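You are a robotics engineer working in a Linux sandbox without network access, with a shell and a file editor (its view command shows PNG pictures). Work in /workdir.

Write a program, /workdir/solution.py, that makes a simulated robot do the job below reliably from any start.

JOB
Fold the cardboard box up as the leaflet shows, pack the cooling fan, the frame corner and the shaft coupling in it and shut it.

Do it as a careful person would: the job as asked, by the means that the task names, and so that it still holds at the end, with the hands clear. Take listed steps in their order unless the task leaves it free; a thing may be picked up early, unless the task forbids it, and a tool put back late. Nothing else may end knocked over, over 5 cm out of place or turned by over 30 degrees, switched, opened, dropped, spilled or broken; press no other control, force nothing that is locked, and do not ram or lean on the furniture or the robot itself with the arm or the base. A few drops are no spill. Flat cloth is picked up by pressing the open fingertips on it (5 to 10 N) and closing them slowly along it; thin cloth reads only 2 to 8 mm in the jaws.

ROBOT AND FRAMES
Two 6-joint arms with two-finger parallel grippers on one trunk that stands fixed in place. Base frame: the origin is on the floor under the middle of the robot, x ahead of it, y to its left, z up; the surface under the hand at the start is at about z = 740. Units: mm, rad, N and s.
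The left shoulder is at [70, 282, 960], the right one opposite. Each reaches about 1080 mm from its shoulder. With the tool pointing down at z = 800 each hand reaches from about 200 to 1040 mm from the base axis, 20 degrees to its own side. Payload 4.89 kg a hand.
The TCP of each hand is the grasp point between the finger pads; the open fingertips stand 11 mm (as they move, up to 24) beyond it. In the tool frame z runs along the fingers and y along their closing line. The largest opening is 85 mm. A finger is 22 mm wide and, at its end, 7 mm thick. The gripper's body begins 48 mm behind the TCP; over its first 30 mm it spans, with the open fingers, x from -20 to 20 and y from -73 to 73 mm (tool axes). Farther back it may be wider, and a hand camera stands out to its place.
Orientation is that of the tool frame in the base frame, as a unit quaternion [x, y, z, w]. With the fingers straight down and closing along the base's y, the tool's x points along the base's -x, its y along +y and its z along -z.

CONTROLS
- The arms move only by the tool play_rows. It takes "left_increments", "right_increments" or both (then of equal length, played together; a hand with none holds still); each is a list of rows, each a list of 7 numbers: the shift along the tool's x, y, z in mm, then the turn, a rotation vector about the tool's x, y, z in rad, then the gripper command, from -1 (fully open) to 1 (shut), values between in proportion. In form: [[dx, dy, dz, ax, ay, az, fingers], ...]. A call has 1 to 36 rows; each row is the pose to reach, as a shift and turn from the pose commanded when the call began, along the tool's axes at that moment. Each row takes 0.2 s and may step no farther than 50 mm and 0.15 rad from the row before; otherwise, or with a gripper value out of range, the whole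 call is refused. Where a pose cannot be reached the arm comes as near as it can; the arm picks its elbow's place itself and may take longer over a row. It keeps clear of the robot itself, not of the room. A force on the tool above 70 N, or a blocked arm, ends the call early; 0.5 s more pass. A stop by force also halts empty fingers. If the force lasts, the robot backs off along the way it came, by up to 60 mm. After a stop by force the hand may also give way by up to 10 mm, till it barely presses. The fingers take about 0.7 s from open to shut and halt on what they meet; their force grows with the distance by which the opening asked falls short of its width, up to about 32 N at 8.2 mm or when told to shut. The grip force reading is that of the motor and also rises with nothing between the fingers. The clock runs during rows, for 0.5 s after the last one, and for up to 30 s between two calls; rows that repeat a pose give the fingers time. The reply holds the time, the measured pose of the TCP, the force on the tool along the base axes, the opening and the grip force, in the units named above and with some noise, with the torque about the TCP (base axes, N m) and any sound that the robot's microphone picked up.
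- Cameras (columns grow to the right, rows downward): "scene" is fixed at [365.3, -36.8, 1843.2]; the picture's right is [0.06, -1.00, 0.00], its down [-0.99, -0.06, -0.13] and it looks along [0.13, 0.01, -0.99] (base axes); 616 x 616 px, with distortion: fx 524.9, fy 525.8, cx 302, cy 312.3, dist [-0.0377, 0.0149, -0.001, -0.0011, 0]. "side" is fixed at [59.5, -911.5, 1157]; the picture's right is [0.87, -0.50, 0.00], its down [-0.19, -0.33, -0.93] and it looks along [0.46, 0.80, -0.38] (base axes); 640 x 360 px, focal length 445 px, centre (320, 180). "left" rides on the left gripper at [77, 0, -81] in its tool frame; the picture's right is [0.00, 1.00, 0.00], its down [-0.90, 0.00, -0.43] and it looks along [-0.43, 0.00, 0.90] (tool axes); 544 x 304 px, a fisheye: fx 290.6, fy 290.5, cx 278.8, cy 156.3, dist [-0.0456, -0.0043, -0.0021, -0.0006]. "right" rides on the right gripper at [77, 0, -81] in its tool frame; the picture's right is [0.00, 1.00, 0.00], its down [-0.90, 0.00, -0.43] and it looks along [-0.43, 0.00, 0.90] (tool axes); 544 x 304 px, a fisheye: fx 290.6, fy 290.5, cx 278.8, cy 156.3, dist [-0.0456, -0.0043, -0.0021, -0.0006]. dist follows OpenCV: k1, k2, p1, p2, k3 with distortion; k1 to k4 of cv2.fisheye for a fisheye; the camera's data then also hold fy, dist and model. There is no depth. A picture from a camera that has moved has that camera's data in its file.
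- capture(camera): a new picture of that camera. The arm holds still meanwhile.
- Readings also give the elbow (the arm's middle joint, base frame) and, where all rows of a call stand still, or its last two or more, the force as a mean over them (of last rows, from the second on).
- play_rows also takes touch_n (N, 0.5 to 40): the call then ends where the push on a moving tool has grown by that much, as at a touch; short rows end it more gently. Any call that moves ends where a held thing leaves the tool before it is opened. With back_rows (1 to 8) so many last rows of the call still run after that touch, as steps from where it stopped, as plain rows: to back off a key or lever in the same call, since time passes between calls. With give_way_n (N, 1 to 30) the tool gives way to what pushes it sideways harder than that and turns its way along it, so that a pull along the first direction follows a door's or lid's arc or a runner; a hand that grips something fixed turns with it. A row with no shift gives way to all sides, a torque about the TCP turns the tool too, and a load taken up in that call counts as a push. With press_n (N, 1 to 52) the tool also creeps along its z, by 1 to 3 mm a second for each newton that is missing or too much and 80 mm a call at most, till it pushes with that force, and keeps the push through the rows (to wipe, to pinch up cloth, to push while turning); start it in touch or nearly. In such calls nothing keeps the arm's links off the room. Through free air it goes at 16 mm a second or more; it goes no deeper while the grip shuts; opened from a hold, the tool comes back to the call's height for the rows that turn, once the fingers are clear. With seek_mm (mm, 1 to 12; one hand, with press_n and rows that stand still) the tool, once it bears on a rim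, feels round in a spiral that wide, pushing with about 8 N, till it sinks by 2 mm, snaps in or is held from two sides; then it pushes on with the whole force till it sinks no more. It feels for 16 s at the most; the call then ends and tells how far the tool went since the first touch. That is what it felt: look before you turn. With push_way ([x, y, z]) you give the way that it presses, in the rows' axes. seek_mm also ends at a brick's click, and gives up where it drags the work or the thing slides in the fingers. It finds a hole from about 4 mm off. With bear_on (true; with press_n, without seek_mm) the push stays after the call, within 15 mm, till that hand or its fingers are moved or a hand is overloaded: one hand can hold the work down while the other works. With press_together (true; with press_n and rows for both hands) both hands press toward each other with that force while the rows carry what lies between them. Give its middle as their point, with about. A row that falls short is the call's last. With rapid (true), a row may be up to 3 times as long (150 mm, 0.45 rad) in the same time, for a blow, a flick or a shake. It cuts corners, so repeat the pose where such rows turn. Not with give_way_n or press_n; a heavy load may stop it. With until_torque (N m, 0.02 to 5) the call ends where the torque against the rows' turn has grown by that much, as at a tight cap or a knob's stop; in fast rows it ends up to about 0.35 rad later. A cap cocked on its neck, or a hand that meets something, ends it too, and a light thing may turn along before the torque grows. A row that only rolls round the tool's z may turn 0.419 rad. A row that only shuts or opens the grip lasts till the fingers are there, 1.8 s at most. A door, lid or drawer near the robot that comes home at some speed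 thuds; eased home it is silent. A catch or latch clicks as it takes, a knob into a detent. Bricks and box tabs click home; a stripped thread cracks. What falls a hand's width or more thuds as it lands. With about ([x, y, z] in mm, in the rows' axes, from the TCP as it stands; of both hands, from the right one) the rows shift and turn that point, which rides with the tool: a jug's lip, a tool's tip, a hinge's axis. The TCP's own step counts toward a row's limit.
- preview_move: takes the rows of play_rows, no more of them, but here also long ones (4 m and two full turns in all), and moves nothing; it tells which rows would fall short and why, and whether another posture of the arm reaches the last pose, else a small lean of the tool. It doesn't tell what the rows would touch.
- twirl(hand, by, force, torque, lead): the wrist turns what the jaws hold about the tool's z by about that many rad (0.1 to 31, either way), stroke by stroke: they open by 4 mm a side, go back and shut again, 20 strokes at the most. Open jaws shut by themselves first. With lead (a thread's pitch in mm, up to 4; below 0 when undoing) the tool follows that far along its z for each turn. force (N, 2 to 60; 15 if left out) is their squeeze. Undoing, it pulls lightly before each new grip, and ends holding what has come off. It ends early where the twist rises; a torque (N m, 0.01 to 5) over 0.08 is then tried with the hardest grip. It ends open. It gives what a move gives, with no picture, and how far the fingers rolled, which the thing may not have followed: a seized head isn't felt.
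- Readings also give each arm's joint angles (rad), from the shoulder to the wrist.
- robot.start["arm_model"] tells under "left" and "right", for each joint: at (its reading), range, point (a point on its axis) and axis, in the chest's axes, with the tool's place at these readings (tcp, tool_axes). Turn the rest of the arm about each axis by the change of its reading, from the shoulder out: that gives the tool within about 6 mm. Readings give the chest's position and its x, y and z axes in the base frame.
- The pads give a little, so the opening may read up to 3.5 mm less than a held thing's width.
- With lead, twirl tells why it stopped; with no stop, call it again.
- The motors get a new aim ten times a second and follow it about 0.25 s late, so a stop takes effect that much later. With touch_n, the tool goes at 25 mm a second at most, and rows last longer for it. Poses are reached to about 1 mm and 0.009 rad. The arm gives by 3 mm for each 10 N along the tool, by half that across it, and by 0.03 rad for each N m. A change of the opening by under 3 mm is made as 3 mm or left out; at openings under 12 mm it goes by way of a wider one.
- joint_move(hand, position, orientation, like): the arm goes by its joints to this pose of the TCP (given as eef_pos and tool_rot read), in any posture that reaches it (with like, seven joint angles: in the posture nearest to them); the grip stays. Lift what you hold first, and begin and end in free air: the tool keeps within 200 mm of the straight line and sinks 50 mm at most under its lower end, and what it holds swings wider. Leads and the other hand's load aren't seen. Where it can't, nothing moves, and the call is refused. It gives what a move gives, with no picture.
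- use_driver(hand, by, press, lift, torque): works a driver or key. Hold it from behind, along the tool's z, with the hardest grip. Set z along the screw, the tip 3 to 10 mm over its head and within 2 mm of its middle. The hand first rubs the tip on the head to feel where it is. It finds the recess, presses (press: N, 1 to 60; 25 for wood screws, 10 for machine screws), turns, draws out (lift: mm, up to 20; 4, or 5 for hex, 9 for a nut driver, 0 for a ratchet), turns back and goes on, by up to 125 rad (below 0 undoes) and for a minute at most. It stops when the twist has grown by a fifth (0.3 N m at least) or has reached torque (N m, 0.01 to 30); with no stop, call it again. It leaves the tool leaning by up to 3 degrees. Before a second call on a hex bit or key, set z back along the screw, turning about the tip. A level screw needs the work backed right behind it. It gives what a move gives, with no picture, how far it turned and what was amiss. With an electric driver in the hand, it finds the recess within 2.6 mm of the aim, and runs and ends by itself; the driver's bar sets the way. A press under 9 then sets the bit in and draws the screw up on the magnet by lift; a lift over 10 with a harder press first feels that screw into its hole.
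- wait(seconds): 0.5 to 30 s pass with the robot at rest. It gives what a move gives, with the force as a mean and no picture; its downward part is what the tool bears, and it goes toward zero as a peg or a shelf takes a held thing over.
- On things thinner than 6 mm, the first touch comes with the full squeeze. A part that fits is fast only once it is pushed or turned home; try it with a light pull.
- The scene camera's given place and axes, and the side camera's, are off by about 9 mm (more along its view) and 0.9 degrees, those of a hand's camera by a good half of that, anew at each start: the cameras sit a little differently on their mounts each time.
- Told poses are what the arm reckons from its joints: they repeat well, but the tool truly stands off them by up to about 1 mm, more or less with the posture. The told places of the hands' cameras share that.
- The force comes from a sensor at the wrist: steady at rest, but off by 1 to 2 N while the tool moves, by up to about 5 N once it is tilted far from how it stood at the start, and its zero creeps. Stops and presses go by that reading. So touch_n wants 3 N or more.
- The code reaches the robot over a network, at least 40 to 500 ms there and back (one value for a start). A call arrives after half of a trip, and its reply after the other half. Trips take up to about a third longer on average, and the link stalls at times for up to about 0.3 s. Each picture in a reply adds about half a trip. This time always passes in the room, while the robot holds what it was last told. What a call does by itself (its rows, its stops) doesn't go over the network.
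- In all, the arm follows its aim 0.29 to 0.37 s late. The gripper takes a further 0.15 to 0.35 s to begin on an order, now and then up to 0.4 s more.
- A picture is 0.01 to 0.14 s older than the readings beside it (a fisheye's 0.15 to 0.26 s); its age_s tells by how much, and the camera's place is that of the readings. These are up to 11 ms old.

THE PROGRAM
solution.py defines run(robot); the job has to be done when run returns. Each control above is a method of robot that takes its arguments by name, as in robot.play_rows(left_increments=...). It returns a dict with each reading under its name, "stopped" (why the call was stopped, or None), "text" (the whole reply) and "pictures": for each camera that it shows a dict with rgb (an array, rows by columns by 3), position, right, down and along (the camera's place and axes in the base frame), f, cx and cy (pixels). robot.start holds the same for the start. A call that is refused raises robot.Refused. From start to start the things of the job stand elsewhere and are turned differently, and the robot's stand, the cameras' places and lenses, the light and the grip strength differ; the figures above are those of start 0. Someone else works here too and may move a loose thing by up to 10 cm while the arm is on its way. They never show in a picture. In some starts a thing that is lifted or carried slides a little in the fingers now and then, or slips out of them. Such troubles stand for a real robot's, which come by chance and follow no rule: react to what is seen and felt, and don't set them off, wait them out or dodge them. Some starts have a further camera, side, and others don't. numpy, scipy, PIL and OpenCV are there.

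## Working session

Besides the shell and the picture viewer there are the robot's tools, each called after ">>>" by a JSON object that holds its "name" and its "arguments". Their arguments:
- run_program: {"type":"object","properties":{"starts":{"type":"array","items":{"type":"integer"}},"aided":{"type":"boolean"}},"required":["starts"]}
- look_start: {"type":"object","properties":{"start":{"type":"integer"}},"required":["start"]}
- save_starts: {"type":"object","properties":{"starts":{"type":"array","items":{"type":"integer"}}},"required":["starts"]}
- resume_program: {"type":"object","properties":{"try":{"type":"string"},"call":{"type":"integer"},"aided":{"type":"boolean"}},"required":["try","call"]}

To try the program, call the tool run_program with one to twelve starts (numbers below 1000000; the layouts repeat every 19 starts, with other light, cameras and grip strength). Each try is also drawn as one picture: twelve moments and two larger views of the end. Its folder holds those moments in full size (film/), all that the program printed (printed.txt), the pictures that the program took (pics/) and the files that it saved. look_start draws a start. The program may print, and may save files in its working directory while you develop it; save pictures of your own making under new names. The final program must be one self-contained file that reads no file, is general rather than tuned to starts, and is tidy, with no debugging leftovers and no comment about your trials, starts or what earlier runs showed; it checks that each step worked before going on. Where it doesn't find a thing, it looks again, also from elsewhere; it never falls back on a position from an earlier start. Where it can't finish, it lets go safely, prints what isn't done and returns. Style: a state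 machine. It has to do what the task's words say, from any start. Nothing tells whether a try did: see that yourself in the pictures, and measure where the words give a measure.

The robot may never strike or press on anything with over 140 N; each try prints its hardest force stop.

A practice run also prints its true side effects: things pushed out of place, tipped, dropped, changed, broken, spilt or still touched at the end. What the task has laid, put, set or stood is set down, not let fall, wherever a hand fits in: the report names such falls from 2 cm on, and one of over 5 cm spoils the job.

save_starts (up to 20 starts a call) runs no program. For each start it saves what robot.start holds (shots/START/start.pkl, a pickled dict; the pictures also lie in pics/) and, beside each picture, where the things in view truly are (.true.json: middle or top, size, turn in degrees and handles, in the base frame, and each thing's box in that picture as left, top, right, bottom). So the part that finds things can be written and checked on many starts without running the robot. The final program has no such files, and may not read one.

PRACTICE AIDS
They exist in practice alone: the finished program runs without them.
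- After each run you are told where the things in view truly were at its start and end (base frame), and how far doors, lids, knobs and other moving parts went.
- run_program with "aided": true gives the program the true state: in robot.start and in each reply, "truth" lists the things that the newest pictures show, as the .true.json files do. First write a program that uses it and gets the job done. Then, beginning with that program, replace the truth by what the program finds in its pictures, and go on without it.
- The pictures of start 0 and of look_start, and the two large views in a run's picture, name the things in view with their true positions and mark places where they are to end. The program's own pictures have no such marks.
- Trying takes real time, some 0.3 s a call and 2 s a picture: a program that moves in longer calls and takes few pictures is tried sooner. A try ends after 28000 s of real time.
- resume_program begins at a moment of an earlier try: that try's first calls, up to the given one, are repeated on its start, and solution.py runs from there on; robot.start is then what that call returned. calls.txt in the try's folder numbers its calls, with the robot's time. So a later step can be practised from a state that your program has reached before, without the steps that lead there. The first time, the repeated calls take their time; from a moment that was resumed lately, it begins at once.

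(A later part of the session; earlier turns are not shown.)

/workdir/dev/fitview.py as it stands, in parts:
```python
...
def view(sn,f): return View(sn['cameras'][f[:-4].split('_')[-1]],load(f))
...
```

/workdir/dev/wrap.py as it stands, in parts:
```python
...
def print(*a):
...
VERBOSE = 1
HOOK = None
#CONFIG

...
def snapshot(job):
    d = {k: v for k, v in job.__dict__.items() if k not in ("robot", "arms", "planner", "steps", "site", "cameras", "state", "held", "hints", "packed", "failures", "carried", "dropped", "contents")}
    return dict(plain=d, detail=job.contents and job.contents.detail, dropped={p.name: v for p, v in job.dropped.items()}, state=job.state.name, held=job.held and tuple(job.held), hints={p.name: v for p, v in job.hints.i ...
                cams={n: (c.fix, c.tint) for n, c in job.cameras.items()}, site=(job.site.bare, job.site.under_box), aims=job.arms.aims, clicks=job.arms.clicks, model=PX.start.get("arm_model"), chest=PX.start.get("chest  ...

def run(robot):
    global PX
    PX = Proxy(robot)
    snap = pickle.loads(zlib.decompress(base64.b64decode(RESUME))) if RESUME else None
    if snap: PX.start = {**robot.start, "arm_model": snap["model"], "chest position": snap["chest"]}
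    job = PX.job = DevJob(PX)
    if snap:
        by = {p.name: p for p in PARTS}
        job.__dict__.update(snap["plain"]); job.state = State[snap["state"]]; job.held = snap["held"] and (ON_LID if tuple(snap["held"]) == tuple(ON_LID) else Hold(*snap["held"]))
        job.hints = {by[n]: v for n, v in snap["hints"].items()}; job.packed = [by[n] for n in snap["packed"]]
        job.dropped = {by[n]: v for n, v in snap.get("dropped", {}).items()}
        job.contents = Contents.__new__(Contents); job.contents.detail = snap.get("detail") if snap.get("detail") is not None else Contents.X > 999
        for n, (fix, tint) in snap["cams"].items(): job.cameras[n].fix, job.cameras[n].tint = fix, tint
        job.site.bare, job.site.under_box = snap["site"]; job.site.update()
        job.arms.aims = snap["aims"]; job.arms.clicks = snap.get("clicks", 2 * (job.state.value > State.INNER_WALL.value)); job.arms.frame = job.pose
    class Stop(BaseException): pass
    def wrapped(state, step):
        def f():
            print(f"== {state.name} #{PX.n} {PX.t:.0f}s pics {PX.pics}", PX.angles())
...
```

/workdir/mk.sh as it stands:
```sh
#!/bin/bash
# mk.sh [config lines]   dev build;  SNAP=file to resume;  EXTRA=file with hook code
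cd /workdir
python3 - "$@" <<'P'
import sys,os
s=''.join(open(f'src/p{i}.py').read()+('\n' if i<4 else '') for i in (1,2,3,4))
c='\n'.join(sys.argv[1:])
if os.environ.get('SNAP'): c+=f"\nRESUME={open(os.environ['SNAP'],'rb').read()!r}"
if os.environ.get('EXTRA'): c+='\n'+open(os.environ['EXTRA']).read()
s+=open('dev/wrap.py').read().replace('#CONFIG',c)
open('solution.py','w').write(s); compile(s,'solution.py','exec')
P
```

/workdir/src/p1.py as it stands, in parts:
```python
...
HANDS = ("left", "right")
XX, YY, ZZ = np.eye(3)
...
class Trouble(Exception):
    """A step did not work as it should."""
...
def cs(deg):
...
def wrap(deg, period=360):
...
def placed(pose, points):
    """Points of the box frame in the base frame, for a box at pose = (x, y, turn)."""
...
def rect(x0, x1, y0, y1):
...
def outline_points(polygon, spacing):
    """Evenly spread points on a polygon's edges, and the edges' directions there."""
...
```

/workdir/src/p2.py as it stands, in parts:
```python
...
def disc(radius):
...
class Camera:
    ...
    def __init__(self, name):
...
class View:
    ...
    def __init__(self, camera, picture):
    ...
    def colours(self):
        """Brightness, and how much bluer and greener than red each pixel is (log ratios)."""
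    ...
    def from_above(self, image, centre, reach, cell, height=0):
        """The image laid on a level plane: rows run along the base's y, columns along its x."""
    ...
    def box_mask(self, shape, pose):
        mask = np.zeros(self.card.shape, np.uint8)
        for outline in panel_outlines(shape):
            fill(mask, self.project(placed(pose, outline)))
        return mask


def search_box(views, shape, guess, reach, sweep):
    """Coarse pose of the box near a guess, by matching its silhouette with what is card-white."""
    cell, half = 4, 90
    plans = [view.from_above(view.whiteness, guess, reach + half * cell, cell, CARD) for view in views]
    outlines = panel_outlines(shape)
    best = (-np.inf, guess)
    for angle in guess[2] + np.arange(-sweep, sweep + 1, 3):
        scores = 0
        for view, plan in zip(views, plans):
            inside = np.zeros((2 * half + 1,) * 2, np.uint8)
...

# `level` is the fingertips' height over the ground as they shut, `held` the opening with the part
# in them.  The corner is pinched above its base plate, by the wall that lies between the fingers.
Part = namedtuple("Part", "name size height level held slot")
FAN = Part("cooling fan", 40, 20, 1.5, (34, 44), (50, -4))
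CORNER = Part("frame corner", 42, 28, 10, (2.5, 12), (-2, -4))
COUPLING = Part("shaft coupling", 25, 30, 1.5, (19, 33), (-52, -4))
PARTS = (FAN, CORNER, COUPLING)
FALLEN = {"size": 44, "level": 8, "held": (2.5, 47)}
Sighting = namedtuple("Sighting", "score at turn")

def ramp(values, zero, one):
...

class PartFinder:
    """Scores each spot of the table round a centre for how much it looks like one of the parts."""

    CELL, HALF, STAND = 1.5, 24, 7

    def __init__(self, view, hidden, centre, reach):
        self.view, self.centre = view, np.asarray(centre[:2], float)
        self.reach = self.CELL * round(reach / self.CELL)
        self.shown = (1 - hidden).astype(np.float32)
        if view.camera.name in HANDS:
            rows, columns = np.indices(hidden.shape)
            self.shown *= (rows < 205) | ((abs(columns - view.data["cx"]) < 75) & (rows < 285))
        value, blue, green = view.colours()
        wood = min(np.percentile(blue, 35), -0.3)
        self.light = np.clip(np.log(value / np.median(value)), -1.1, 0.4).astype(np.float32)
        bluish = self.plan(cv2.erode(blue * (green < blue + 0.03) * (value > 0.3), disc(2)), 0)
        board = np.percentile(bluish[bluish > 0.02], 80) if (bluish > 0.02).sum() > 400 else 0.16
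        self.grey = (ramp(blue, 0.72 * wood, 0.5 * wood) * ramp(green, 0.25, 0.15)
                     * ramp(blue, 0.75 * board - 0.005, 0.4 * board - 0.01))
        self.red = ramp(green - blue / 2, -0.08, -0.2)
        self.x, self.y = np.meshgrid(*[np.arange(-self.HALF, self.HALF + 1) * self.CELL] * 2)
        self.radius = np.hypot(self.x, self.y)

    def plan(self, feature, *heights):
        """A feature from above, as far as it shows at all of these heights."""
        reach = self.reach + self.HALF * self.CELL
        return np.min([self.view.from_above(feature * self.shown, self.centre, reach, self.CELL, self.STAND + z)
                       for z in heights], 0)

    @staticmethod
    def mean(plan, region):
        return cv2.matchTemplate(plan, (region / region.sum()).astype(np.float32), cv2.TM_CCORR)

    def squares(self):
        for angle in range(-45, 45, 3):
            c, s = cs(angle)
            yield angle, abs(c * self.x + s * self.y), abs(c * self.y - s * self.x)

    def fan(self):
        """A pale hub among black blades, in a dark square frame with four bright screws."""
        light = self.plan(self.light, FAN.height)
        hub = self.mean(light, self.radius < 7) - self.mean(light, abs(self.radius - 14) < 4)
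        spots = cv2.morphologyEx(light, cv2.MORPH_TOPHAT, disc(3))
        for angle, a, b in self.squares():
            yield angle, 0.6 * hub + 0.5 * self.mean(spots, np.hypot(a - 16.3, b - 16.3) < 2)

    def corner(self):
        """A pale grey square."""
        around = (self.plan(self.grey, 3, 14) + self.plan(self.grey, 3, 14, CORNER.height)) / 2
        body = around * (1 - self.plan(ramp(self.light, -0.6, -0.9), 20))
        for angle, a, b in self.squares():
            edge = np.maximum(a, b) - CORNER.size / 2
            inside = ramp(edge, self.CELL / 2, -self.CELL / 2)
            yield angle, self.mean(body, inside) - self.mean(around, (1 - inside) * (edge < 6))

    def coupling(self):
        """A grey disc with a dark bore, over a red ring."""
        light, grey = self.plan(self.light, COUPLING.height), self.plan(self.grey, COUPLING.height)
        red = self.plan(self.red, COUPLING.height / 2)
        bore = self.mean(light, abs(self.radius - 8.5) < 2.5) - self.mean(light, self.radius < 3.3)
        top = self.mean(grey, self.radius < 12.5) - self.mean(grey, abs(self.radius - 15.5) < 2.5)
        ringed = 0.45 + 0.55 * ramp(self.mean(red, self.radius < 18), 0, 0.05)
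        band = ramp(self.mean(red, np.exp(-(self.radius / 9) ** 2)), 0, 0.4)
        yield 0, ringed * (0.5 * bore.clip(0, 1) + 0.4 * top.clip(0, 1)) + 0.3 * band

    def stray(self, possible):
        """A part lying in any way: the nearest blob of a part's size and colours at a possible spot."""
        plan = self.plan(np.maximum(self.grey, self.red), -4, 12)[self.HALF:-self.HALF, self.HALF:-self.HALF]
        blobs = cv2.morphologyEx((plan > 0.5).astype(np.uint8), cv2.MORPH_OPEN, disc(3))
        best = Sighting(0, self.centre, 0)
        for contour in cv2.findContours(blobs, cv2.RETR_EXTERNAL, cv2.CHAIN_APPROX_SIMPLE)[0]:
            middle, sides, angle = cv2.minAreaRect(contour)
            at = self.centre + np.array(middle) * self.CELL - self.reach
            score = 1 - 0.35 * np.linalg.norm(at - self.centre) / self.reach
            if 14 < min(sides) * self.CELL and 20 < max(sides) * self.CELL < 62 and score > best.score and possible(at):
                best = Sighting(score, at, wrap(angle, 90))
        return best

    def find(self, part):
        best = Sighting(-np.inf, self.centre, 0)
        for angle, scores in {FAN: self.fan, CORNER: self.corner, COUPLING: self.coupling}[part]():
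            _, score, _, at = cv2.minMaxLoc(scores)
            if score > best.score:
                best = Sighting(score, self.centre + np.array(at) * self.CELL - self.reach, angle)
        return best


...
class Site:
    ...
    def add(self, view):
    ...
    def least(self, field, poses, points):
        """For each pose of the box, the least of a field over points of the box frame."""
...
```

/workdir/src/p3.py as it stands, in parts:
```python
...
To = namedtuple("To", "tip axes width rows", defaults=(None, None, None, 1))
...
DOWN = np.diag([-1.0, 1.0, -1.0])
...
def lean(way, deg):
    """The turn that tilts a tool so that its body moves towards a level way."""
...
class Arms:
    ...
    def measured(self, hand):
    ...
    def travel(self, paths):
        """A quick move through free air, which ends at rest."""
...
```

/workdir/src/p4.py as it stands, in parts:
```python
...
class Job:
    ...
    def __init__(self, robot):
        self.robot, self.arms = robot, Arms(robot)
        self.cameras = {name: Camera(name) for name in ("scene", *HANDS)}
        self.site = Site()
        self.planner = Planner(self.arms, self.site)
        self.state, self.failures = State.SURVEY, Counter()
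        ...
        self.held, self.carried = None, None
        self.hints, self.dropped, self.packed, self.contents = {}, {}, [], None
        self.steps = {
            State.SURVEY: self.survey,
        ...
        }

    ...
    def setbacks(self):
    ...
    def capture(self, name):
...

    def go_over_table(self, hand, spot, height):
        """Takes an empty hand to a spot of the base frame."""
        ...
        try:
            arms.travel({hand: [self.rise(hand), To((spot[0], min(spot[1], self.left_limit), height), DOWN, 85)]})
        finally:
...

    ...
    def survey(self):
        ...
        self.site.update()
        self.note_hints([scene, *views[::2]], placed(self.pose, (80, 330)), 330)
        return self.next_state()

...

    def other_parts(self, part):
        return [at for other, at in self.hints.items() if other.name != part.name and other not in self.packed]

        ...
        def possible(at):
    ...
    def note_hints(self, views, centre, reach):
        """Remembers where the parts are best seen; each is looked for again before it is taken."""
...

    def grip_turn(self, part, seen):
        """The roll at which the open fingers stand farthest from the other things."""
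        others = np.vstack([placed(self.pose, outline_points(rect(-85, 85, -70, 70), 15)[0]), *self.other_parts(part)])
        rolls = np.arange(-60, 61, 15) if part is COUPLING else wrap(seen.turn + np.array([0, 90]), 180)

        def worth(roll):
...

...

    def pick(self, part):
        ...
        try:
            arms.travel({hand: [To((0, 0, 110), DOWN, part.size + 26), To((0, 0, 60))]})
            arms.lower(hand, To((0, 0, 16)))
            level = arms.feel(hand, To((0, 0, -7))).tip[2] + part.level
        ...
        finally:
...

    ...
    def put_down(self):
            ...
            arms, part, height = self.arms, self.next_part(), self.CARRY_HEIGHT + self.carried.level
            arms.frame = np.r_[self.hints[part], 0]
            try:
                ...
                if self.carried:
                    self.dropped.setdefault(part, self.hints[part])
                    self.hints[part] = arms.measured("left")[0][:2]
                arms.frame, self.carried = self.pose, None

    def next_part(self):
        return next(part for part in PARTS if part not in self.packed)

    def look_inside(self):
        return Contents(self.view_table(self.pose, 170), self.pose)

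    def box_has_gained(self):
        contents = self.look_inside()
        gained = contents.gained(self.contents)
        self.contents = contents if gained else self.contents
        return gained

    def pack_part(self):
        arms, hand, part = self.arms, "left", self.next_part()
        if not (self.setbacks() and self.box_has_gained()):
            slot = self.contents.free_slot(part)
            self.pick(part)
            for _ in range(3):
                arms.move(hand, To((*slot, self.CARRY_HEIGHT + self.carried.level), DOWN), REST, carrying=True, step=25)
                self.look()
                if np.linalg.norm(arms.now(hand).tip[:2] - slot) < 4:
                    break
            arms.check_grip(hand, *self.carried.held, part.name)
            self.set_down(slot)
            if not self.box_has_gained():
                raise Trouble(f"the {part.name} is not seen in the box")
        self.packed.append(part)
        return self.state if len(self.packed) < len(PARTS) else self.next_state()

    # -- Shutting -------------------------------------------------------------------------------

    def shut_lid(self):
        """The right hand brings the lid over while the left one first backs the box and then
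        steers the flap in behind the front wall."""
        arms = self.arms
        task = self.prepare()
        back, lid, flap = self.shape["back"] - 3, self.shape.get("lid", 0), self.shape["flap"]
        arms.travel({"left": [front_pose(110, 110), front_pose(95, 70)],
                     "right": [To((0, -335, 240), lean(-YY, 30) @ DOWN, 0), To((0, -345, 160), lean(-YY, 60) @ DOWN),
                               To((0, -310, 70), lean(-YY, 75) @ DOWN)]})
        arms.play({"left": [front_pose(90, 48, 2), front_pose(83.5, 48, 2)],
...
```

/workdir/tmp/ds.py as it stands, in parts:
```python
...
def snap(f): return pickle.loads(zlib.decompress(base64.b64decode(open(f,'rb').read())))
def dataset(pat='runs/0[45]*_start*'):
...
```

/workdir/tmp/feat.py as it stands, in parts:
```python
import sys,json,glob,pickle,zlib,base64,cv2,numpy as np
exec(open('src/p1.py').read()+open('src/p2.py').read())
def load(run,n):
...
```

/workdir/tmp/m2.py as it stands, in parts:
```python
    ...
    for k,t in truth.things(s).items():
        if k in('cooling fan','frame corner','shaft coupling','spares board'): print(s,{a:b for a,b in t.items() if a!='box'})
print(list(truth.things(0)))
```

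View /workdir/tmp/a.png

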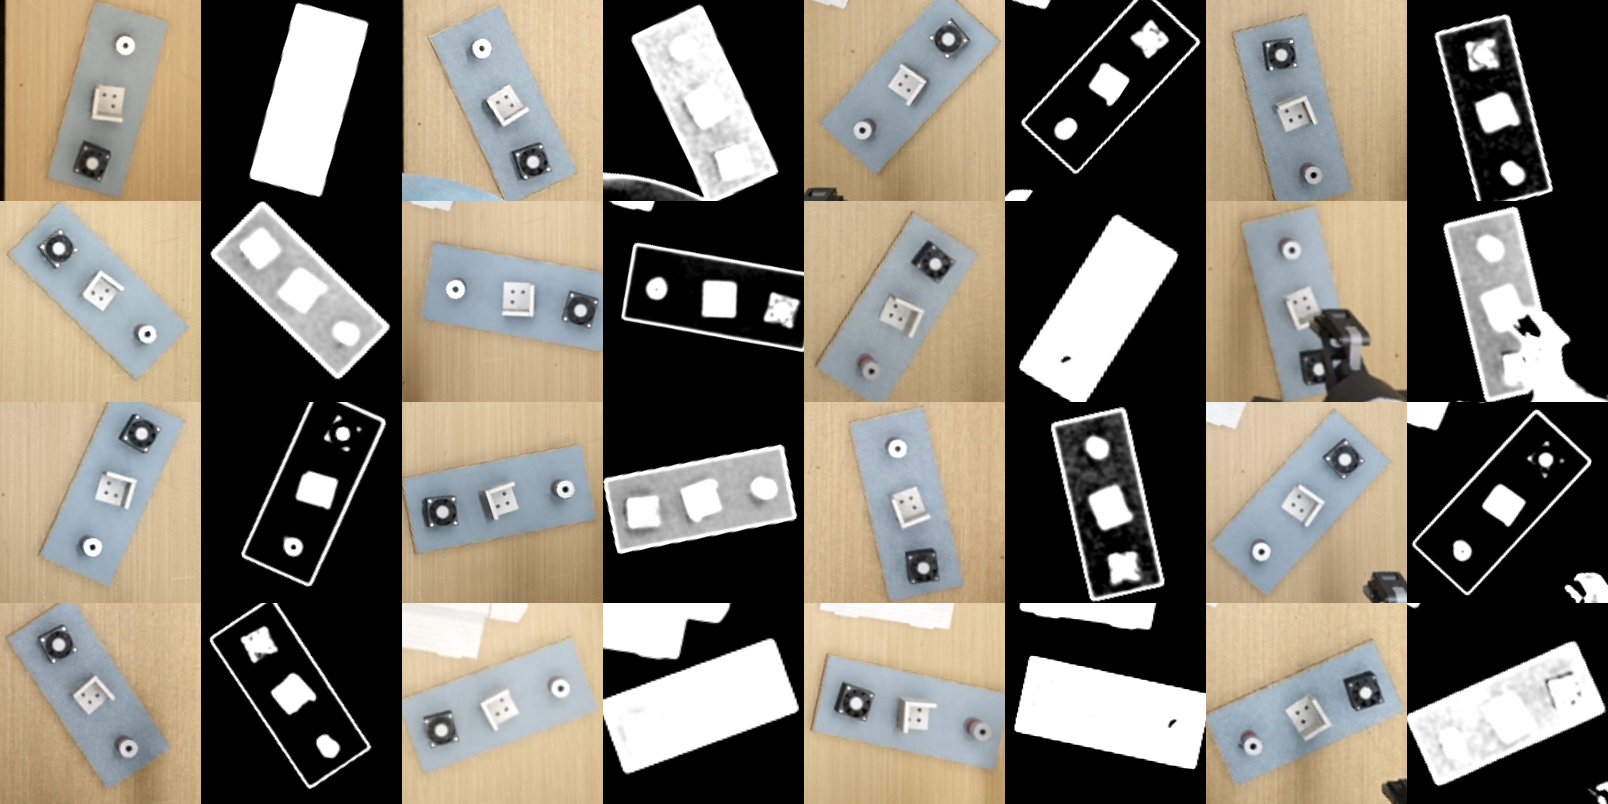

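```bash
cd /workdir; python3 - <<'P'
import json,glob
for f in sorted(glob.glob('shots/*/pics/*scene.true.json'))[:19:4]:
    for t in json.load(open(f)):
        if 'board' in t['name'] and 'card' not in t['name']: print(t)
P
python3 - <<'P'
s=open('src/p2.py').read()
s=s.replace('''FALLEN = {"size": 44, "level": 8, "held": (2.5, 47)}
''','''FALLEN = {"size": 44, "held": (2.5, 47)}
BOARD = (250, 100)
''')
s=s.replace('''class PartFinder:
''','''def find_board(view, hidden, centre, reach):
    """The board that the parts lie on: a pale oblong, less brown than the wood all round it."""
    cell, half = 5, 30
    value, blue, green = view.colours()
    wood = min(np.percentile(blue, 35), -0.3)
    pale = ramp(blue, 0.8 * wood, 0.5 * wood) * ramp(green, 0.25, 0.15) * ramp(value, 0.2, 0.3)
    inside, around = (view.from_above(image * (1 - hidden), centre, reach + half * cell, cell)
                      for image in (pale, ramp(blue, 0.5 * wood, 0.8 * wood)))
    x, y = np.meshgrid(*[np.arange(-half, half + 1) * cell] * 2)
    best = Sighting(-np.inf, centre, 0)
    for angle in range(0, 180, 6):
        c, s = cs(angle)
        edge = np.maximum(abs(c * x + s * y) - BOARD[0] / 2, abs(c * y - s * x) - BOARD[1] / 2)
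        _, score, _, at = cv2.minMaxLoc(mean_over(inside, edge < -3) * mean_over(around, abs(edge - 10) < 5))
        if score > best.score:
            best = Sighting(score, centre[:2] + np.array(at) * cell - reach, angle)
    return best


class PartFinder:
''')
s=s.replace('''    @staticmethod
    def mean(plan, region):
        return cv2.matchTemplate(plan, (region / region.sum()).astype(np.float32), cv2.TM_CCORR)

''','').replace('self.mean(','mean_over(')
s=s.replace('''def find_board(''','''def mean_over(plan, region):
    return cv2.matchTemplate(plan, (region / region.sum()).astype(np.float32), cv2.TM_CCORR)


def find_board(''')
s=s.replace('(rows < 205)','(rows < 190)')
s=s.replace('''            yield angle, abs(c * self.x + s * self.y), abs(c * self.y - s * self.x)''','''            yield angle, c * self.x + s * self.y, c * self.y - s * self.x''')
s=s.replace('np.hypot(a - 16.3, b - 16.3) < 2','np.hypot(abs(a) - 16.3, abs(b) - 16.3) < 2')
s=s.replace('''        """A pale grey square."""''','''        """A pale grey square that ends on all four sides."""''')
s=s.replace('''            edge = np.maximum(a, b) - CORNER.size / 2
            inside = ramp(edge, self.CELL / 2, -self.CELL / 2)
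            yield angle, mean_over(body, inside) - mean_over(around, (1 - inside) * (edge < 6))
''','''            extent = np.maximum(abs(a), abs(b))
            inside = ramp(extent - CORNER.size / 2, self.CELL / 2, -self.CELL / 2)
            rim = (1 - inside) * (extent < CORNER.size / 2 + 6)
            sides = [mean_over(around, rim * (way == extent)) for way in (a, -a, b, -b)]
            yield angle, mean_over(body, inside) - 0.6 * np.mean(sides, 0) - 0.4 * np.max(sides, 0)
''')
s=s.replace('''        """A grey disc with a dark bore, over a red ring."""''','''        """A grey disc with a dark bore, over a thin red ring."""''')
s=s.replace('''        yield 0, ringed * (0.5 * bore.clip(0, 1) + 0.4 * top.clip(0, 1)) + 0.3 * band
''','''        thin = ramp(mean_over(red, self.radius < 34), 0.14, 0.07)
        yield 0, thin * (ringed * (0.5 * bore.clip(0, 1) + 0.4 * top.clip(0, 1)) + 0.3 * band)
''')
open('src/p2.py','w').write(s)
P
cat > tmp/bd.py <<'E'
from ds import *
import time
D=[d for d in dataset() if d[0]=='survey']; R={}
for kind,run,n,pose,shape,T in D:
    v=load(run,n); t=time.time(); hid=cv2.dilate(v.box_mask(shape,pose),disc(3)); s=find_board(v,hid,placed(pose,(30,300)),380); t=time.time()-t
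    R.setdefault(run,[]).append(f"{s.score:.2f}/{np.linalg.norm(s.at-T['frame corner']):3.0f}")
for k,v in R.items(): print(k.ljust(12),*v)
print(t)
E
export PYTHONPATH=$PYTHONPATH:tmp; python3 tmp/bd.py; python3 tmp/ds.py
```

```text
047_start0   0.94/  7 0.49/ 76 0.67/  5 0.65/  7
047_start1   0.90/  8 0.64/ 20 0.78/  8 0.50/  8
047_start10  0.90/ 19 0.55/ 40 0.71/  6 0.60/  6
047_start11  0.82/  7 0.81/  9 0.70/ 17 0.74/  6
047_start18  0.88/ 19 0.83/  5 0.55/ 39 0.86/  5
047_start2   0.85/ 16 0.55/ 59 0.77/  8 0.45/  8
047_start3   0.96/ 10 0.54/ 12 0.69/ 10 0.50/325
047_start4   0.86/ 27 0.43/619 0.50/430 0.63/ 32
047_start5   0.79/ 30 0.66/ 10 0.50/ 76 0.61/ 77
047_start6   0.91/ 13 0.81/  8 0.49/381 0.58/417
047_start7   0.89/  6 0.67/  7 0.52/395 0.46/384
047_start8   0.94/  5 0.62/  3 0.62/ 54 0.44/  7
048_start1   0.90/  8 0.63/ 20 0.78/  8 0.50/  8
048_start12  0.90/ 10 0.52/ 41 0.57/481 0.75/  6
048_start13  0.87/ 11 0.71/  6 0.79/  6 0.53/  2
048_start14  0.88/  6 0.62/  6 0.59/ 11 0.61/  6
048_start15  0.76/ 16 0.77/  8 0.70/ 21 0.58/  5
048_start16  0.82/  8 0.85/  7 0.57/391 0.45/389
048_start17  0.89/  2 0.47/334 0.52/325 0.69/ 11
048_start18  0.88/ 19 0.83/  5 0.55/ 39 0.86/  5
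048_start2   0.85/ 16 0.53/ 58 0.77/  8 0.45/  8
048_start4   0.86/ 26 0.43/619 0.50/430 0.63/ 32
048_start5   0.79/ 29 0.66/  9 0.51/577 0.61/ 77
048_start8   0.94/  5 0.62/  3 0.62/ 59 0.44/  7
053_start12  0.90/ 10 0.54/ 36 0.56/483 0.75/  6
053_start16  0.82/  8 0.84/  7 0.57/391 0.45/393
053_start20  0.91/ 25 0.67/  6 0.80/  7 0.46/  7
053_start23  0.90/ 26 0.40/583 0.51/438 0.66/ 26
053_start26  0.91/ 13 0.72/  7 0.55/375 0.46/422
053_start32  0.80/ 24 0.68/  7 0.79/  7 0.48/  4
053_start41  0.88/ 18 0.49/335 0.68/ 10 0.52/  8
053_start57  0.66/ 10 0.41/ 88 0.65/ 43 0.53/ 12
053_start63  0.83/ 27 0.83/  7 0.49/401 0.75/519
053_start8   0.94/  5 0.62/  3 0.62/ 54 0.45/  7
0.02068352699279785
219 34
cooling fan 
 close true 0.77 0.80 0.88 0.93 1.02 1.07 | false 0.19 0.22 0.25 0.28 0.34 0.42 | err 0.20 0.54 0.91 1.73 2.60 2.62 | other false 0.14 0.14 0.19 0.23 0.30 0.31
 scene true 0.61 0.67 0.72 0.76 0.92 0.92 | false 0.31 0.33 0.44 0.48 0.63 0.68 | left false 0.15 0.22 0.22 0.22 0.35 0.37
 survey best true 0.69 0.69 0.72 0.76 0.92 0.92 wrong: []
 low close [('04815', '249', 0.77), ('05332', '250', 0.79), ('0485', '265', 0.84), ('05320', '268', 0.84)]
 high false [('05363', '002', 0.68, 766, -155), ('04710', '002', 0.64, 677, -374), ('05326', '002', 0.63, 841, -382), ('0477', '002', 0.62, 842, -398), ('0475', '002', 0.58, 753, 438)]
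frame corner 
 close true 0.51 0.52 0.59 0.61 0.69 0.71 | false 0.08 0.10 0.16 0.20 0.28 0.28 | err 0.41 0.54 1.12 1.53 3.42 4.08 | other false 0.04 0.04 0.08 0.18 0.31 0.31
 scene true 0.11 0.14 0.15 0.23 0.78 0.83 | false 0.28 0.29 0.30 0.31 0.47 0.52 | left false 0.01 0.03 0.24 0.28 0.47 0.64
 survey best true 0.43 0.44 0.54 0.61 0.78 0.83 wrong: [('0473', 0.49, 0.47), ('05341', 0.52, 0.49)]
 low close [('05323', '264', 0.51), ('0470', '285', 0.52), ('0484', '297', 0.56), ('0476', '255', 0.58)]
 high false [('0471', '011', 0.64, 674, -16), ('0481', '011', 0.64, 674, -16), ('05320', '002', 0.52, 617, 118), ('05341', '002', 0.49, 55, -245), ('04812', '008', 0.48, 720, 185)]
shaft coupling 
 close true 0.72 0.81 0.85 0.86 0.87 0.87 | false 0.05 0.05 0.06 0.07 0.21 0.23 | err 0.20 0.22 0.96 1.35 2.25 2.39 | other false 0.14 0.15 0.15 0.16 0.46 0.50
 scene true 0.11 0.11 0.17 0.28 0.47 0.65 | false 0.17 0.18 0.19 0.21 0.33 0.33 | left false 0.15 0.17 0.19 0.20 0.32 0.44
 survey best true 0.14 0.23 0.63 0.70 0.83 0.85 wrong: [('0474', 0.14, 0.33), ('0484', 0.14, 0.33)]
 low close [('0476', '272', 0.72), ('0473', '312', 0.82), ('0485', '300', 0.84), ('05332', '284', 0.85)]
 high false [('05363', '319', 0.5, 454, 150), ('05363', '357', 0.46, 430, 129), ('0473', '012', 0.44, 185, 54), ('0473', '004', 0.42, 236, 6), ('05363', '333', 0.41, 454, 149)]Traceback (most recent call last):
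  File "<stdin>", line 4, in <module>
TypeError: string indices must be integers, not 'str'
```

```bash
cd /workdir; python3 - <<'P'
import json,glob
for f in sorted(glob.glob('shots/*/pics/*scene.true.json'))[:19:6]:
    j=json.load(open(f)); L=j if isinstance(j,list) else [v for v in j.values() if isinstance(v,list)][0]
    for t in L:
        if 'spares board' in str(t): print(str(t)[:200])
s=open('src/p2.py').read()
s=s.replace('''        return mask


def search_box''','''        return mask

    def shown(self, shape, pose):
        """Where neither the box nor the camera's own fingers hide the table."""
        shown = 1 - cv2.dilate(self.box_mask(shape, pose), disc(3))
        if self.camera.name in HANDS:
            rows, columns = np.indices(shown.shape)
            shown *= (rows < 190) | ((abs(columns - self.data["cx"]) < 75) & (rows < 285))
        return shown.astype(np.float32)


def search_box''')
a=s.index('def find_board'); b=s.index('    x, y = np.meshgrid(*[np.arange(-half')
s=s[:a]+'''def find_board(views, shape, pose):
    """The board that the parts lie on: a pale oblong, less brown than the wood all round it."""
    cell, half, centre, reach, sums = 5, 30, placed(pose, (30, 300)), 380, 0
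    for view in views:
        value, blue, green = view.colours()
        brown = ramp(blue / min(np.percentile(blue, 35), -0.3), 0.5, 0.8)
        pale = (1 - brown) * ramp(green, 0.25, 0.15) * ramp(value, 0.2, 0.3)
        layers = np.dstack([pale, brown, np.ones_like(pale)]) * view.shown(shape, pose)[..., None]
        sums = sums + view.from_above(layers, centre, reach + half * cell, cell)
    inside, around, _ = cv2.split(sums / sums[..., 2:].clip(1))
'''+s[b:]
s=s.replace('Sighting(score, centre[:2] + np.array(at) * cell - reach, angle)','Sighting(score, centre + np.array(at) * cell - reach, angle)')
a=s.index('    def __init__(self, view, hidden, centre, reach)'); b=s.index('        value, blue, green = view.colours()',a)
s=s[:a]+'''    def __init__(self, view, shown, centre, reach):
        self.view, self.shown, self.centre = view, shown, np.asarray(centre[:2], float)
        self.reach = self.CELL * round(reach / self.CELL)
'''+s[b:]
s=s.replace('''        for angle, a, b in self.squares():
            extent =''','''        around += 0.7 * (1 - self.plan(np.ones_like(self.grey), 3, 14))
        for angle, a, b in self.squares():
            extent =''')
open('src/p2.py','w').write(s)
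s=open('tmp/ds.py').read().replace("hid=cv2.dilate(v.box_mask(shape,pose),disc(3))","hid=v.shown(shape,pose)"); open('tmp/ds.py','w').write(s)
P
cat > tmp/bd.py <<'E'
from ds import *
D=[d for d in dataset() if d[0]=='survey']; R={}
for d in D: R.setdefault(d[1],[]).append(d)
for k,v in R.items():
    V=[load(k,d[2]) for d in v]; o=[]
    for vs in (V,V[1:]):
        s=find_board(vs,{},v[0][3]); o.append(f"{s.score:.2f}/{np.linalg.norm(s.at-v[0][5]['frame corner']):3.0f}")
    print(k[:3]+k[9:],*o,end=' | ')
E
export PYTHONPATH=$PYTHONPATH:tmp; python3 tmp/bd.py; echo; python3 tmp/ds.py | grep -A5 "^frame"
```

```text
{'name': 'spares board', 'centre': [598.0, 210.0, 744.0], 'size': [110.0, 260.0, 8.0], 'yaw': -13.0, 'tilt': 0, 'foot_top_z': [740.0, 748.0], 'box': [127, 219, 258, 301]}
{'name': 'spares board', 'centre': [474.0, 318.0, 744.0], 'size': [110.0, 260.0, 8.0], 'yaw': 135.0, 'tilt': 0, 'foot_top_z': [740.0, 748.0], 'box': [329, 234, 463, 318]}
{'name': 'spares board', 'centre': [549.0, 155.0, 744.0], 'size': [110.0, 260.0, 8.0], 'yaw': -148.0, 'tilt': 0, 'foot_top_z': [740.0, 748.0], 'box': [326, 414, 453, 480]}
{'name': 'spares board', 'centre': [472.0, 315.0, 744.0], 'size': [110.0, 260.0, 8.0], 'yaw': -124.0, 'tilt': 0, 'foot_top_z': [740.0, 748.0], 'box': [84, 251, 208, 400]}
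0470 0.86/  7 0.67/  5 | 0471 0.75/  4 0.73/  8 | 04710 0.78/  4 0.80/  4 | 04711 0.75/  6 0.78/  6 | 04718 0.75/  5 0.90/  5 | 0472 0.74/ 11 0.66/ 37 | 0473 0.76/  9 0.71/ 11 | 0474 0.73/ 24 0.63/ 32 | 0475 0.60/  5 0.75/  5 | 0476 0.77/  8 0.70/  4 | 0477 0.77/  5 0.75/  7 | 0478 0.75/  7 0.68/ 10 | 0481 0.76/  4 0.73/  8 | 04812 0.80/  6 0.76/  6 | 04813 0.80/  6 0.74/  6 | 04814 0.80/  5 0.78/  8 | 04815 0.69/ 10 0.78/  5 | 04816 0.80/  8 0.73/  7 | 04817 0.77/  4 0.59/  8 | 04818 0.74/  5 0.90/  5 | 0482 0.74/ 11 0.66/ 26 | 0484 0.73/ 24 0.63/ 32 | 0485 0.60/  5 0.75/  5 | 0488 0.74/  2 0.68/ 10 | 05312 0.80/  6 0.76/  6 | 05316 0.80/  8 0.73/  7 | 05320 0.68/  7 0.76/  7 | 05323 0.65/ 23 0.66/ 26 | 05326 0.69/ 13 0.76/  7 | 05332 0.68/  4 0.79/  7 | 05341 0.75/ 18 0.70/  8 | 05357 0.60/  7 0.64/  4 | 05363 0.73/  8 0.69/  7 | 0538 0.75/  7 0.68/ 10 | 
frame corner 
 close true 0.51 0.52 0.59 0.61 0.69 0.71 | false 0.01 0.01 0.16 0.19 0.28 0.28 | err 0.41 0.54 1.12 1.53 3.42 4.08 | other false 0.03 0.03 0.04 0.09 0.30 0.31
 scene true 0.11 0.14 0.15 0.23 0.78 0.83 | false 0.27 0.28 0.29 0.30 0.46 0.52 | left false 0.00 0.01 0.19 0.22 0.31 0.37
 survey best true 0.25 0.25 0.54 0.61 0.78 0.83 wrong: [('04816', 0.25, 0.3), ('05316', 0.25, 0.3), ('05326', 0.26, 0.31)]
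 low close [('05323', '264', 0.51), ('0470', '285', 0.52), ('0484', '297', 0.56), ('0476', '255', 0.58)]
 high false [('05320', '002', 0.52, 617, 118), ('0538', '002', 0.46, 637, 129), ('0478', '002', 0.45, 638, 129), ('0488', '002', 0.45, 638, 129), ('05341', '002', 0.41, 261, -258)]
```

```bash
cd /workdir; python3 - <<'P'
s=open('src/p2.py').read()
s=s.replace('BOARD = (250, 100)','BOARD = (260, 110)')
a=s.index('    def stray(self'); b=s.index('    def find(self, part)')
s=s[:a]+'''    def stray(self, part, possible):
        """A part lying in any way: the nearest blob of its size and colours at a possible spot."""
        coloured = np.maximum(self.grey, ramp(self.light, -0.6, -0.9) if part is FAN else self.red)
        plan = self.plan(coloured, 12)[self.HALF:-self.HALF, self.HALF:-self.HALF]
        blobs = cv2.morphologyEx((plan > 0.5).astype(np.uint8), cv2.MORPH_CLOSE, disc(2))
        blobs = cv2.morphologyEx(blobs, cv2.MORPH_OPEN, disc(3))
        best = Sighting(0, self.centre, 0)
        for contour in cv2.findContours(blobs, cv2.RETR_EXTERNAL, cv2.CHAIN_APPROX_SIMPLE)[0]:
            middle, sides, angle = cv2.minAreaRect(contour)
            at = self.centre + np.array(middle) * self.CELL - self.reach
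            score = 1 - 0.35 * np.linalg.norm(at - self.centre) / self.reach
            sized = 12 < min(sides) * self.CELL and 18 < max(sides) * self.CELL < 75
            if sized and score > best.score and possible(at):
                best = Sighting(score, at, wrap(angle, 90))
        return best

'''+s[b:]
open('src/p2.py','w').write(s)

s=open('src/p4.py').read()
s=s.replace('''        self.hints, self.dropped, self.packed, self.contents = {}, {}, [], None
''','''        self.board, self.contents = None, None
        self.places, self.dropped, self.packed = {}, set(), []
''')
s=s.replace('''    def go_over_table(self, hand, spot, height):''','''    def go_over_table(self, hand, spot, height, axes=DOWN):''')
s=s.replace('min(spot[1], self.left_limit), height), DOWN, 85)]})','min(spot[1], self.left_limit), height), axes, 85)]})')
s=s.replace('''        self.note_hints([scene, *views[::2]], placed(self.pose, (80, 330)), 330)
''','''        self.board = find_board([scene, *views[::2]], {}, self.pose).at
''')
a=s.index('    def other_parts(self'); b=s.index('    def grip_turn')
s=s[:a]+'''    def next_part(self):
        return PARTS[len(self.packed)]

    def later_places(self):
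        return [self.places[part] for part in PARTS[len(self.packed) + 1:] if part in self.places]

    def may_have_fallen_at(self, at):
        was_bare = self.site.least(self.site.room, [(*at, 0)], np.zeros((1, 2)))[0] > -5
        return ((was_bare or np.linalg.norm(at - self.board) < 150)
                and all(np.linalg.norm(at - other) > 28 for other in self.later_places()))

    def sight(self, view, part, centre, reach):
        finder = PartFinder(view, view.shown(self.shape, self.pose), centre, reach)
        return finder.stray(part, self.may_have_fallen_at) if part in self.dropped else finder.find(part)

    def view_table(self, at, height):
        """A picture of a spot of the table (base frame) by the left hand's camera."""
        self.go_over_table("left", (max(at[0] - 0.3 * height, 340), at[1]), height)
        return self.capture("left")

    def sight_closely(self, part, at):
        """A fallen part is looked at from straight above, as its height is not known."""
        if part not in self.dropped:
            return self.sight(self.view_table(at, 155), part, at, 60)
        self.go_over_table("left", (at[0] + 30, at[1]), 125, lean(XX, 25) @ DOWN)
        return self.sight(self.capture("left"), part, at, 60)

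    def find_part(self, part):
        """Looks over the board, or the spot where the part was lost, and then from round about it."""
        for k, offset in enumerate(((0, 0), (-90, 0), (130, 0), (0, 150), (0, -150), (0, 0))):
            if k == 5:
                views = [self.view_table(placed(self.pose, (0, y)), 290) for y in (220, 420)]
                self.board = find_board([*views, self.capture("scene")], self.shape, self.pose).at
            home = self.places[part] if part in self.dropped else self.board
            view = self.view_table(home + offset, 230)
            for other in PARTS[len(self.packed) + 1:]:
                seen = self.sight(view, other, self.board, 230)
                if seen.score > 0.4:
                    self.places[other] = seen.at
            seen = self.sight(view, part, home, 230 + 60 * self.setbacks())
            for _ in range(2):
                if seen.score > 0.28:
                    hint, seen = seen, self.sight_closely(part, seen.at)
                    if seen.score > 0.42 and np.linalg.norm(seen.at - hint.at) < 25:
                        self.places[part] = seen.at
                        return seen
        raise Trouble(f"the {part.name} is not found")

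'''+s[b:]
s=s.replace('''        others = np.vstack([placed(self.pose, outline_points(rect(-85, 85, -70, 70), 15)[0]), *self.other_parts(part)])
        rolls = np.arange(-60, 61, 15) if part is COUPLING else wrap(seen.turn + np.array([0, 90]), 180)
''','''        others = np.vstack([placed(self.pose, outline_points(rect(-85, 85, -70, 70), 15)[0]), *self.later_places()])
        is_round = part is COUPLING
        rolls = np.arange(-60, 61, 15) if is_round else wrap(seen.turn + np.array([0, 90]), 180)
''')
s=s.replace('''            arms.travel({hand: [To((0, 0, 110), DOWN, part.size + 26), To((0, 0, 60))]})
''','''            arms.travel({hand: [To((0, 0, 125), DOWN, part.size + 26), To((0, 0, 90))]})
''')
s=s.replace('np.r_[self.hints[part], 0]','np.r_[self.places[part], 0]')
s=s.replace('''                    self.dropped.setdefault(part, self.hints[part])
                    self.hints[part] = arms.measured("left")[0][:2]
''','''                    self.dropped.add(part)
                    self.places[part] = arms.measured("left")[0][:2]
''')
s=s.replace('''    def next_part(self):
        return next(part for part in PARTS if part not in self.packed)

''','')
open('src/p4.py','w').write(s)

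s=open('dev/wrap.py').read()
s=s.replace('"hints", "packed"','"places", "hints", "packed"').replace('dropped={p.name: v for p, v in job.dropped.items()}','dropped=[p.name for p in job.dropped]').replace('hints={p.name: v for p, v in job.hints.items()}','places={p.name: v for p, v in job.places.items()}')
s=s.replace('job.hints = {by[n]: v for n, v in snap["hints"].items()};','job.places = {by[n]: v for n, v in snap.get("places", {}).items()};')
s=s.replace('job.dropped = {by[n]: v for n, v in snap.get("dropped", {}).items()}','job.dropped = {by[n] for n in snap.get("dropped", {})}\n        if job.board is None: job.board = np.array(BOARD_AT, float)')
s=s.replace('HOOK = None','HOOK = None\nBOARD_AT = None')
open('dev/wrap.py','w').write(s)
P
grep -n "hints" src/*.py; cat > tmp/c.py <<'E'
from ds import *
S=snap(sorted(glob.glob('runs/053_start63/snap_*_PACK.b64'))[-1])['plain']
tiles=[]
for n,c in ((319,(453,151)),(321,(453,151)),(323,(453,151)),(333,(453,151)),(350,(426,130)),(357,(426,130))):
    v=load('053_start63',n); pf=PartFinder(v,v.shown(S['shape'],S['pose']),c,60); s=pf.find(COUPLING); t=pf.stray(COUPLING,lambda a:True)
    red=pf.plan(pf.red,15); print(n,round(s.score,2),s.at-c,'stray',round(t.score,2),t.at-c,t.turn,'redmean',mean_over(red,pf.radius<34).max())
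    pl=lambda im:v.from_above(np.ascontiguousarray(im,np.float32),c,45,.45,19)
    tiles.append(np.vstack([pl(v.rgb)[...,::-1],np.dstack([pl(pf.grey),pl(pf.grey),np.maximum(pl(pf.grey),pl(pf.red))])]))
cv2.imwrite('tmp/a.png',np.clip(255*np.hstack(tiles),0,255).astype(np.uint8))
E
export PYTHONPATH=$PYTHONPATH:tmp; python3 tmp/c.py
```

```text
319 0.5 [0. 0.] stray 0.93 [12.15000343  0.45000458] 26.56505012512207 redmean 0.0036737868
321 0.37 [ 0.  -1.5] stray 0.94 [10.34483528 -1.11206818] 21.801406860351562 redmean 0.000102460835
323 0.36 [ 0.  -1.5] stray 0.97 [ 2.62500572 -4.875     ] -45.0 redmean 0.0
333 0.41 [ 0.  -1.5] stray 0.94 [10.65000343 -1.05000114] 26.56505012512207 redmean 0.001287277
350 0.48 [4.5 0. ] stray 0.99 [1.5  0.75] -45.0 redmean 0.05746062
357 0.46 [4.5 0. ] stray 0.97 [4.86585617 2.54268265] 38.65980529785156 redmean 0.057133712
```

View /workdir/tmp/a.png

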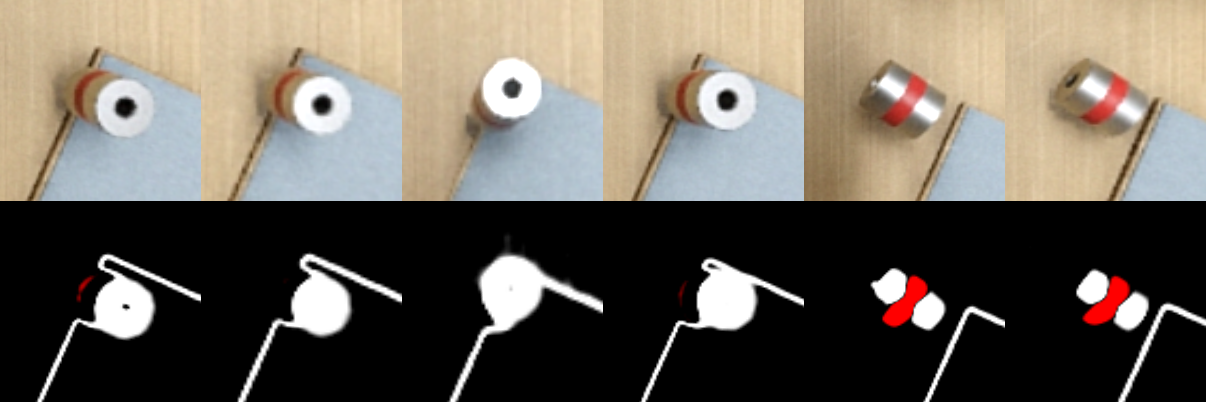

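```bash
cd /workdir; cat > tmp/c2.py <<'E'
from ds import *
L=[('053_start63',319,(453,151)),('053_start63',321,(453,151)),('053_start63',333,(453,151)),('053_start63',350,(426,130))]
L+=[(d[1],d[2],d[5]['shaft coupling']) for d in dataset() if d[0]=='close' and 'shaft coupling' in d[5]][::3]
for run,n,c in L:
    v=load(run,n); value,blue,green=v.colours()
    pl=lambda im,r:v.from_above(np.ascontiguousarray(im,np.float32),c,r,1,22)
    g,b=pl(green,20).ravel(),pl(blue,20).ravel(); k=np.argsort(g)[[10,40,100,200]]
    w=(blue<-0.3)&(green>-0.5)&(value>.25)
    print(run,n,'ring g',g[k].round(2),'b',b[k].round(2),'wood g',np.percentile(green[w],[1,10,50]).round(2),'b',np.percentile(blue[w],[1,10,50]).round(2))
E
export PYTHONPATH=$PYTHONPATH:tmp; python3 tmp/c2.py
```

```text
053_start63 319 ring g [-0.74 -0.59 -0.37 -0.22] b [-1.19 -0.99 -0.71 -0.64] wood g [-0.21 -0.16 -0.13] b [-0.61 -0.49 -0.38]
053_start63 321 ring g [-0.57 -0.48 -0.33 -0.21] b [-0.97 -0.87 -0.68 -0.56] wood g [-0.2  -0.16 -0.13] b [-0.58 -0.47 -0.38]
053_start63 333 ring g [-0.68 -0.54 -0.33 -0.21] b [-1.2  -0.93 -0.69 -0.53] wood g [-0.2  -0.16 -0.13] b [-0.59 -0.48 -0.37]
053_start63 350 ring g [-1.28 -1.1  -0.81 -0.41] b [-1.49 -1.18 -0.84 -0.41] wood g [-0.21 -0.16 -0.13] b [-0.6  -0.48 -0.38]
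047_start0 302 ring g [-0.54 -0.37 -0.14 -0.01] b [-0.47 -0.3  -0.08 -0.  ] wood g [-0.27 -0.21 -0.15] b [-0.67 -0.59 -0.41]
047_start6 272 ring g [-0.27 -0.17 -0.02  0.01] b [-0.17 -0.07  0.07  0.02] wood g [-0.22 -0.19 -0.13] b [-0.6  -0.55 -0.39]
048_start14 280 ring g [-0.47 -0.33 -0.13 -0.  ] b [-0.43 -0.29 -0.08  0.05] wood g [-0.22 -0.18 -0.13] b [-0.61 -0.53 -0.4 ]
048_start18 309 ring g [-0.53 -0.4  -0.18 -0.03] b [-0.52 -0.39 -0.16 -0.06] wood g [-0.27 -0.2  -0.14] b [-0.72 -0.6  -0.43]
053_start12 293 ring g [-0.41 -0.3  -0.1  -0.  ] b [-0.34 -0.24 -0.05  0.06] wood g [-0.26 -0.2  -0.15] b [-0.64 -0.57 -0.42]
053_start41 314 ring g [-0.51 -0.37 -0.14 -0.  ] b [-0.44 -0.31 -0.07  0.01] wood g [-0.25 -0.19 -0.14] b [-0.63 -0.54 -0.39]
053_start8 295 ring g [-0.46 -0.26 -0.09 -0.  ] b [-0.42 -0.21 -0.01  0.01] wood g [-0.28 -0.23 -0.14] b [-0.7  -0.63 -0.41]
```

```bash
cd /workdir; sed -i 's|self.red = ramp(green - blue / 2, -0.08, -0.2)|self.red = np.maximum(ramp(green - blue / 2, -0.08, -0.2), ramp(green, -0.32, -0.46))|' src/p2.py; export PYTHONPATH=$PYTHONPATH:tmp; python3 tmp/c.py; python3 tmp/ds.py | grep -A5 "^shaft"; ls runs/053_start63/*PACK* runs/053_start16/*PACK* runs/053_start26/*PACK* | tr '\n' ' '
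```

```text
319 0.88 [ 0.  -1.5] stray 0.96 [ 7.05000687 -1.35000229] 26.56505012512207 redmean 0.025211602
321 0.86 [ 0.  -1.5] stray 0.96 [ 6.12931824 -2.30171585] 23.198589324951172 redmean 0.0204949
323 0.36 [ 0.  -1.5] stray 0.97 [ 2.62500572 -4.875     ] -45.0 redmean 0.0
333 0.86 [ 0.  -1.5] stray 0.96 [ 6. -3.] 0.0 redmean 0.022834353
350 0.49 [-3.  10.5] stray 0.99 [1.5  0.75] -45.0 redmean 0.06146431
357 0.46 [7.5 3. ] stray 0.97 [4.125 2.625] -45.0 redmean 0.06209881
shaft coupling 
 close true 0.72 0.81 0.85 0.86 0.87 0.87 | false 0.05 0.05 0.06 0.07 0.47 0.49 | err 0.20 0.22 0.96 1.35 2.25 2.39 | other false 0.14 0.15 0.15 0.16 0.86 0.88
 scene true 0.11 0.11 0.17 0.28 0.47 0.65 | false 0.17 0.19 0.25 0.29 0.37 0.39 | left false 0.15 0.18 0.20 0.20 0.34 0.44
 survey best true 0.14 0.23 0.63 0.70 0.83 0.85 wrong: [('0474', 0.14, 0.25), ('0484', 0.14, 0.25)]
 low close [('0476', '272', 0.72), ('0473', '312', 0.82), ('0485', '300', 0.84), ('05332', '284', 0.85)]
 high false [('05363', '319', 0.88, 452, 150), ('05363', '333', 0.86, 453, 149), ('05363', '326', 0.84, 453, 150), ('05363', '302', 0.49, 279, 404), ('0476', '272', 0.47, 278, 405)]
runs/053_start16/snap_223_PACK.b64 runs/053_start16/snap_239_PACK.b64 runs/053_start16/snap_247_PACK.b64 runs/053_start16/snap_257_PACK.b64 runs/053_start16/snap_267_PACK.b64 runs/053_start16/snap_277_PACK.b64 runs/053_start26/snap_226_PACK.b64 runs/053_start26/snap_242_PACK.b64 runs/053_start26/snap_258_PACK.b64 runs/053_start26/snap_271_PACK.b64 runs/053_start26/snap_282_PACK.b64 runs/053_start26/snap_294_PACK.b64 runs/053_start26/snap_306_PACK.b64 runs/053_start63/snap_225_PACK.b64 runs/053_start63/snap_241_PACK.b64 runs/053_start63/snap_257_PACK.b64 runs/053_start63/snap_271_PACK.b64 runs/053_start63/snap_302_PACK.b64 
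```

```bash
cd /workdir; python3 - <<'P'
s=open('src/p2.py').read()
a=s.index('# `level` is'); b=s.index('PARTS = (')
s=s[:a]+'''# `level` is the fingertips' height over the ground as they shut, `held` the opening with the part
# in them and `sure` the score at which it counts as seen.  The corner is pinched above its base
# plate, by the wall that lies between the fingers.
Part = namedtuple("Part", "name size height level held slot sure")
FAN = Part("cooling fan", 40, 20, 1.5, (34, 44), (50, -4), 0.52)
CORNER = Part("frame corner", 42, 28, 10, (2.5, 12), (-2, -4), 0.39)
COUPLING = Part("shaft coupling", 25, 30, 1.5, (19, 33), (-52, -4), 0.55)
'''+s[b:]
open('src/p2.py','w').write(s)
s=open('src/p4.py').read()
s=s.replace('''        """A picture of a spot of the table (base frame) by the left hand's camera."""
        self.go_over_table("left", (max(at[0] - 0.3 * height, 340), at[1]), height)
''','''        """A slanting view of a spot of the table (base frame) by the left hand's camera."""
        x = max(at[0] - 0.3 * height, 340)
        aside = np.sqrt(max((0.3 * height + 77) ** 2 - (at[0] - x + 77) ** 2, 0))
        self.go_over_table("left", (x, at[1] - 0.8 * aside), height)
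''')
s=s.replace("if seen.score > 0.4:\n","if seen.score > other.sure:\n").replace("if seen.score > 0.42 and","if seen.score > part.sure and")
s=s.replace('''        is_round = part is COUPLING
        rolls = np.arange(-60, 61, 15) if is_round else''','''        rolls = np.arange(-60, 61, 15) if part.name == COUPLING.name else''')
open('src/p4.py','w').write(s)
P
grep -n "grip_turn\|part is \|look_inside" src/p4.py; SNAP=runs/053_start16/snap_223_PACK.b64 ./mk.sh "VERBOSE=1" "BOARD_AT=(322,208)"
```

```text
523:        self.contents = self.look_inside()
551:        """A fallen part is looked at from straight above, as its height is not known."""
578:    def grip_turn(self, part, seen):
593:        arms.frame = np.r_[seen.at, self.grip_turn(part, seen)]
639:    def look_inside(self):
643:        contents = self.look_inside()
```

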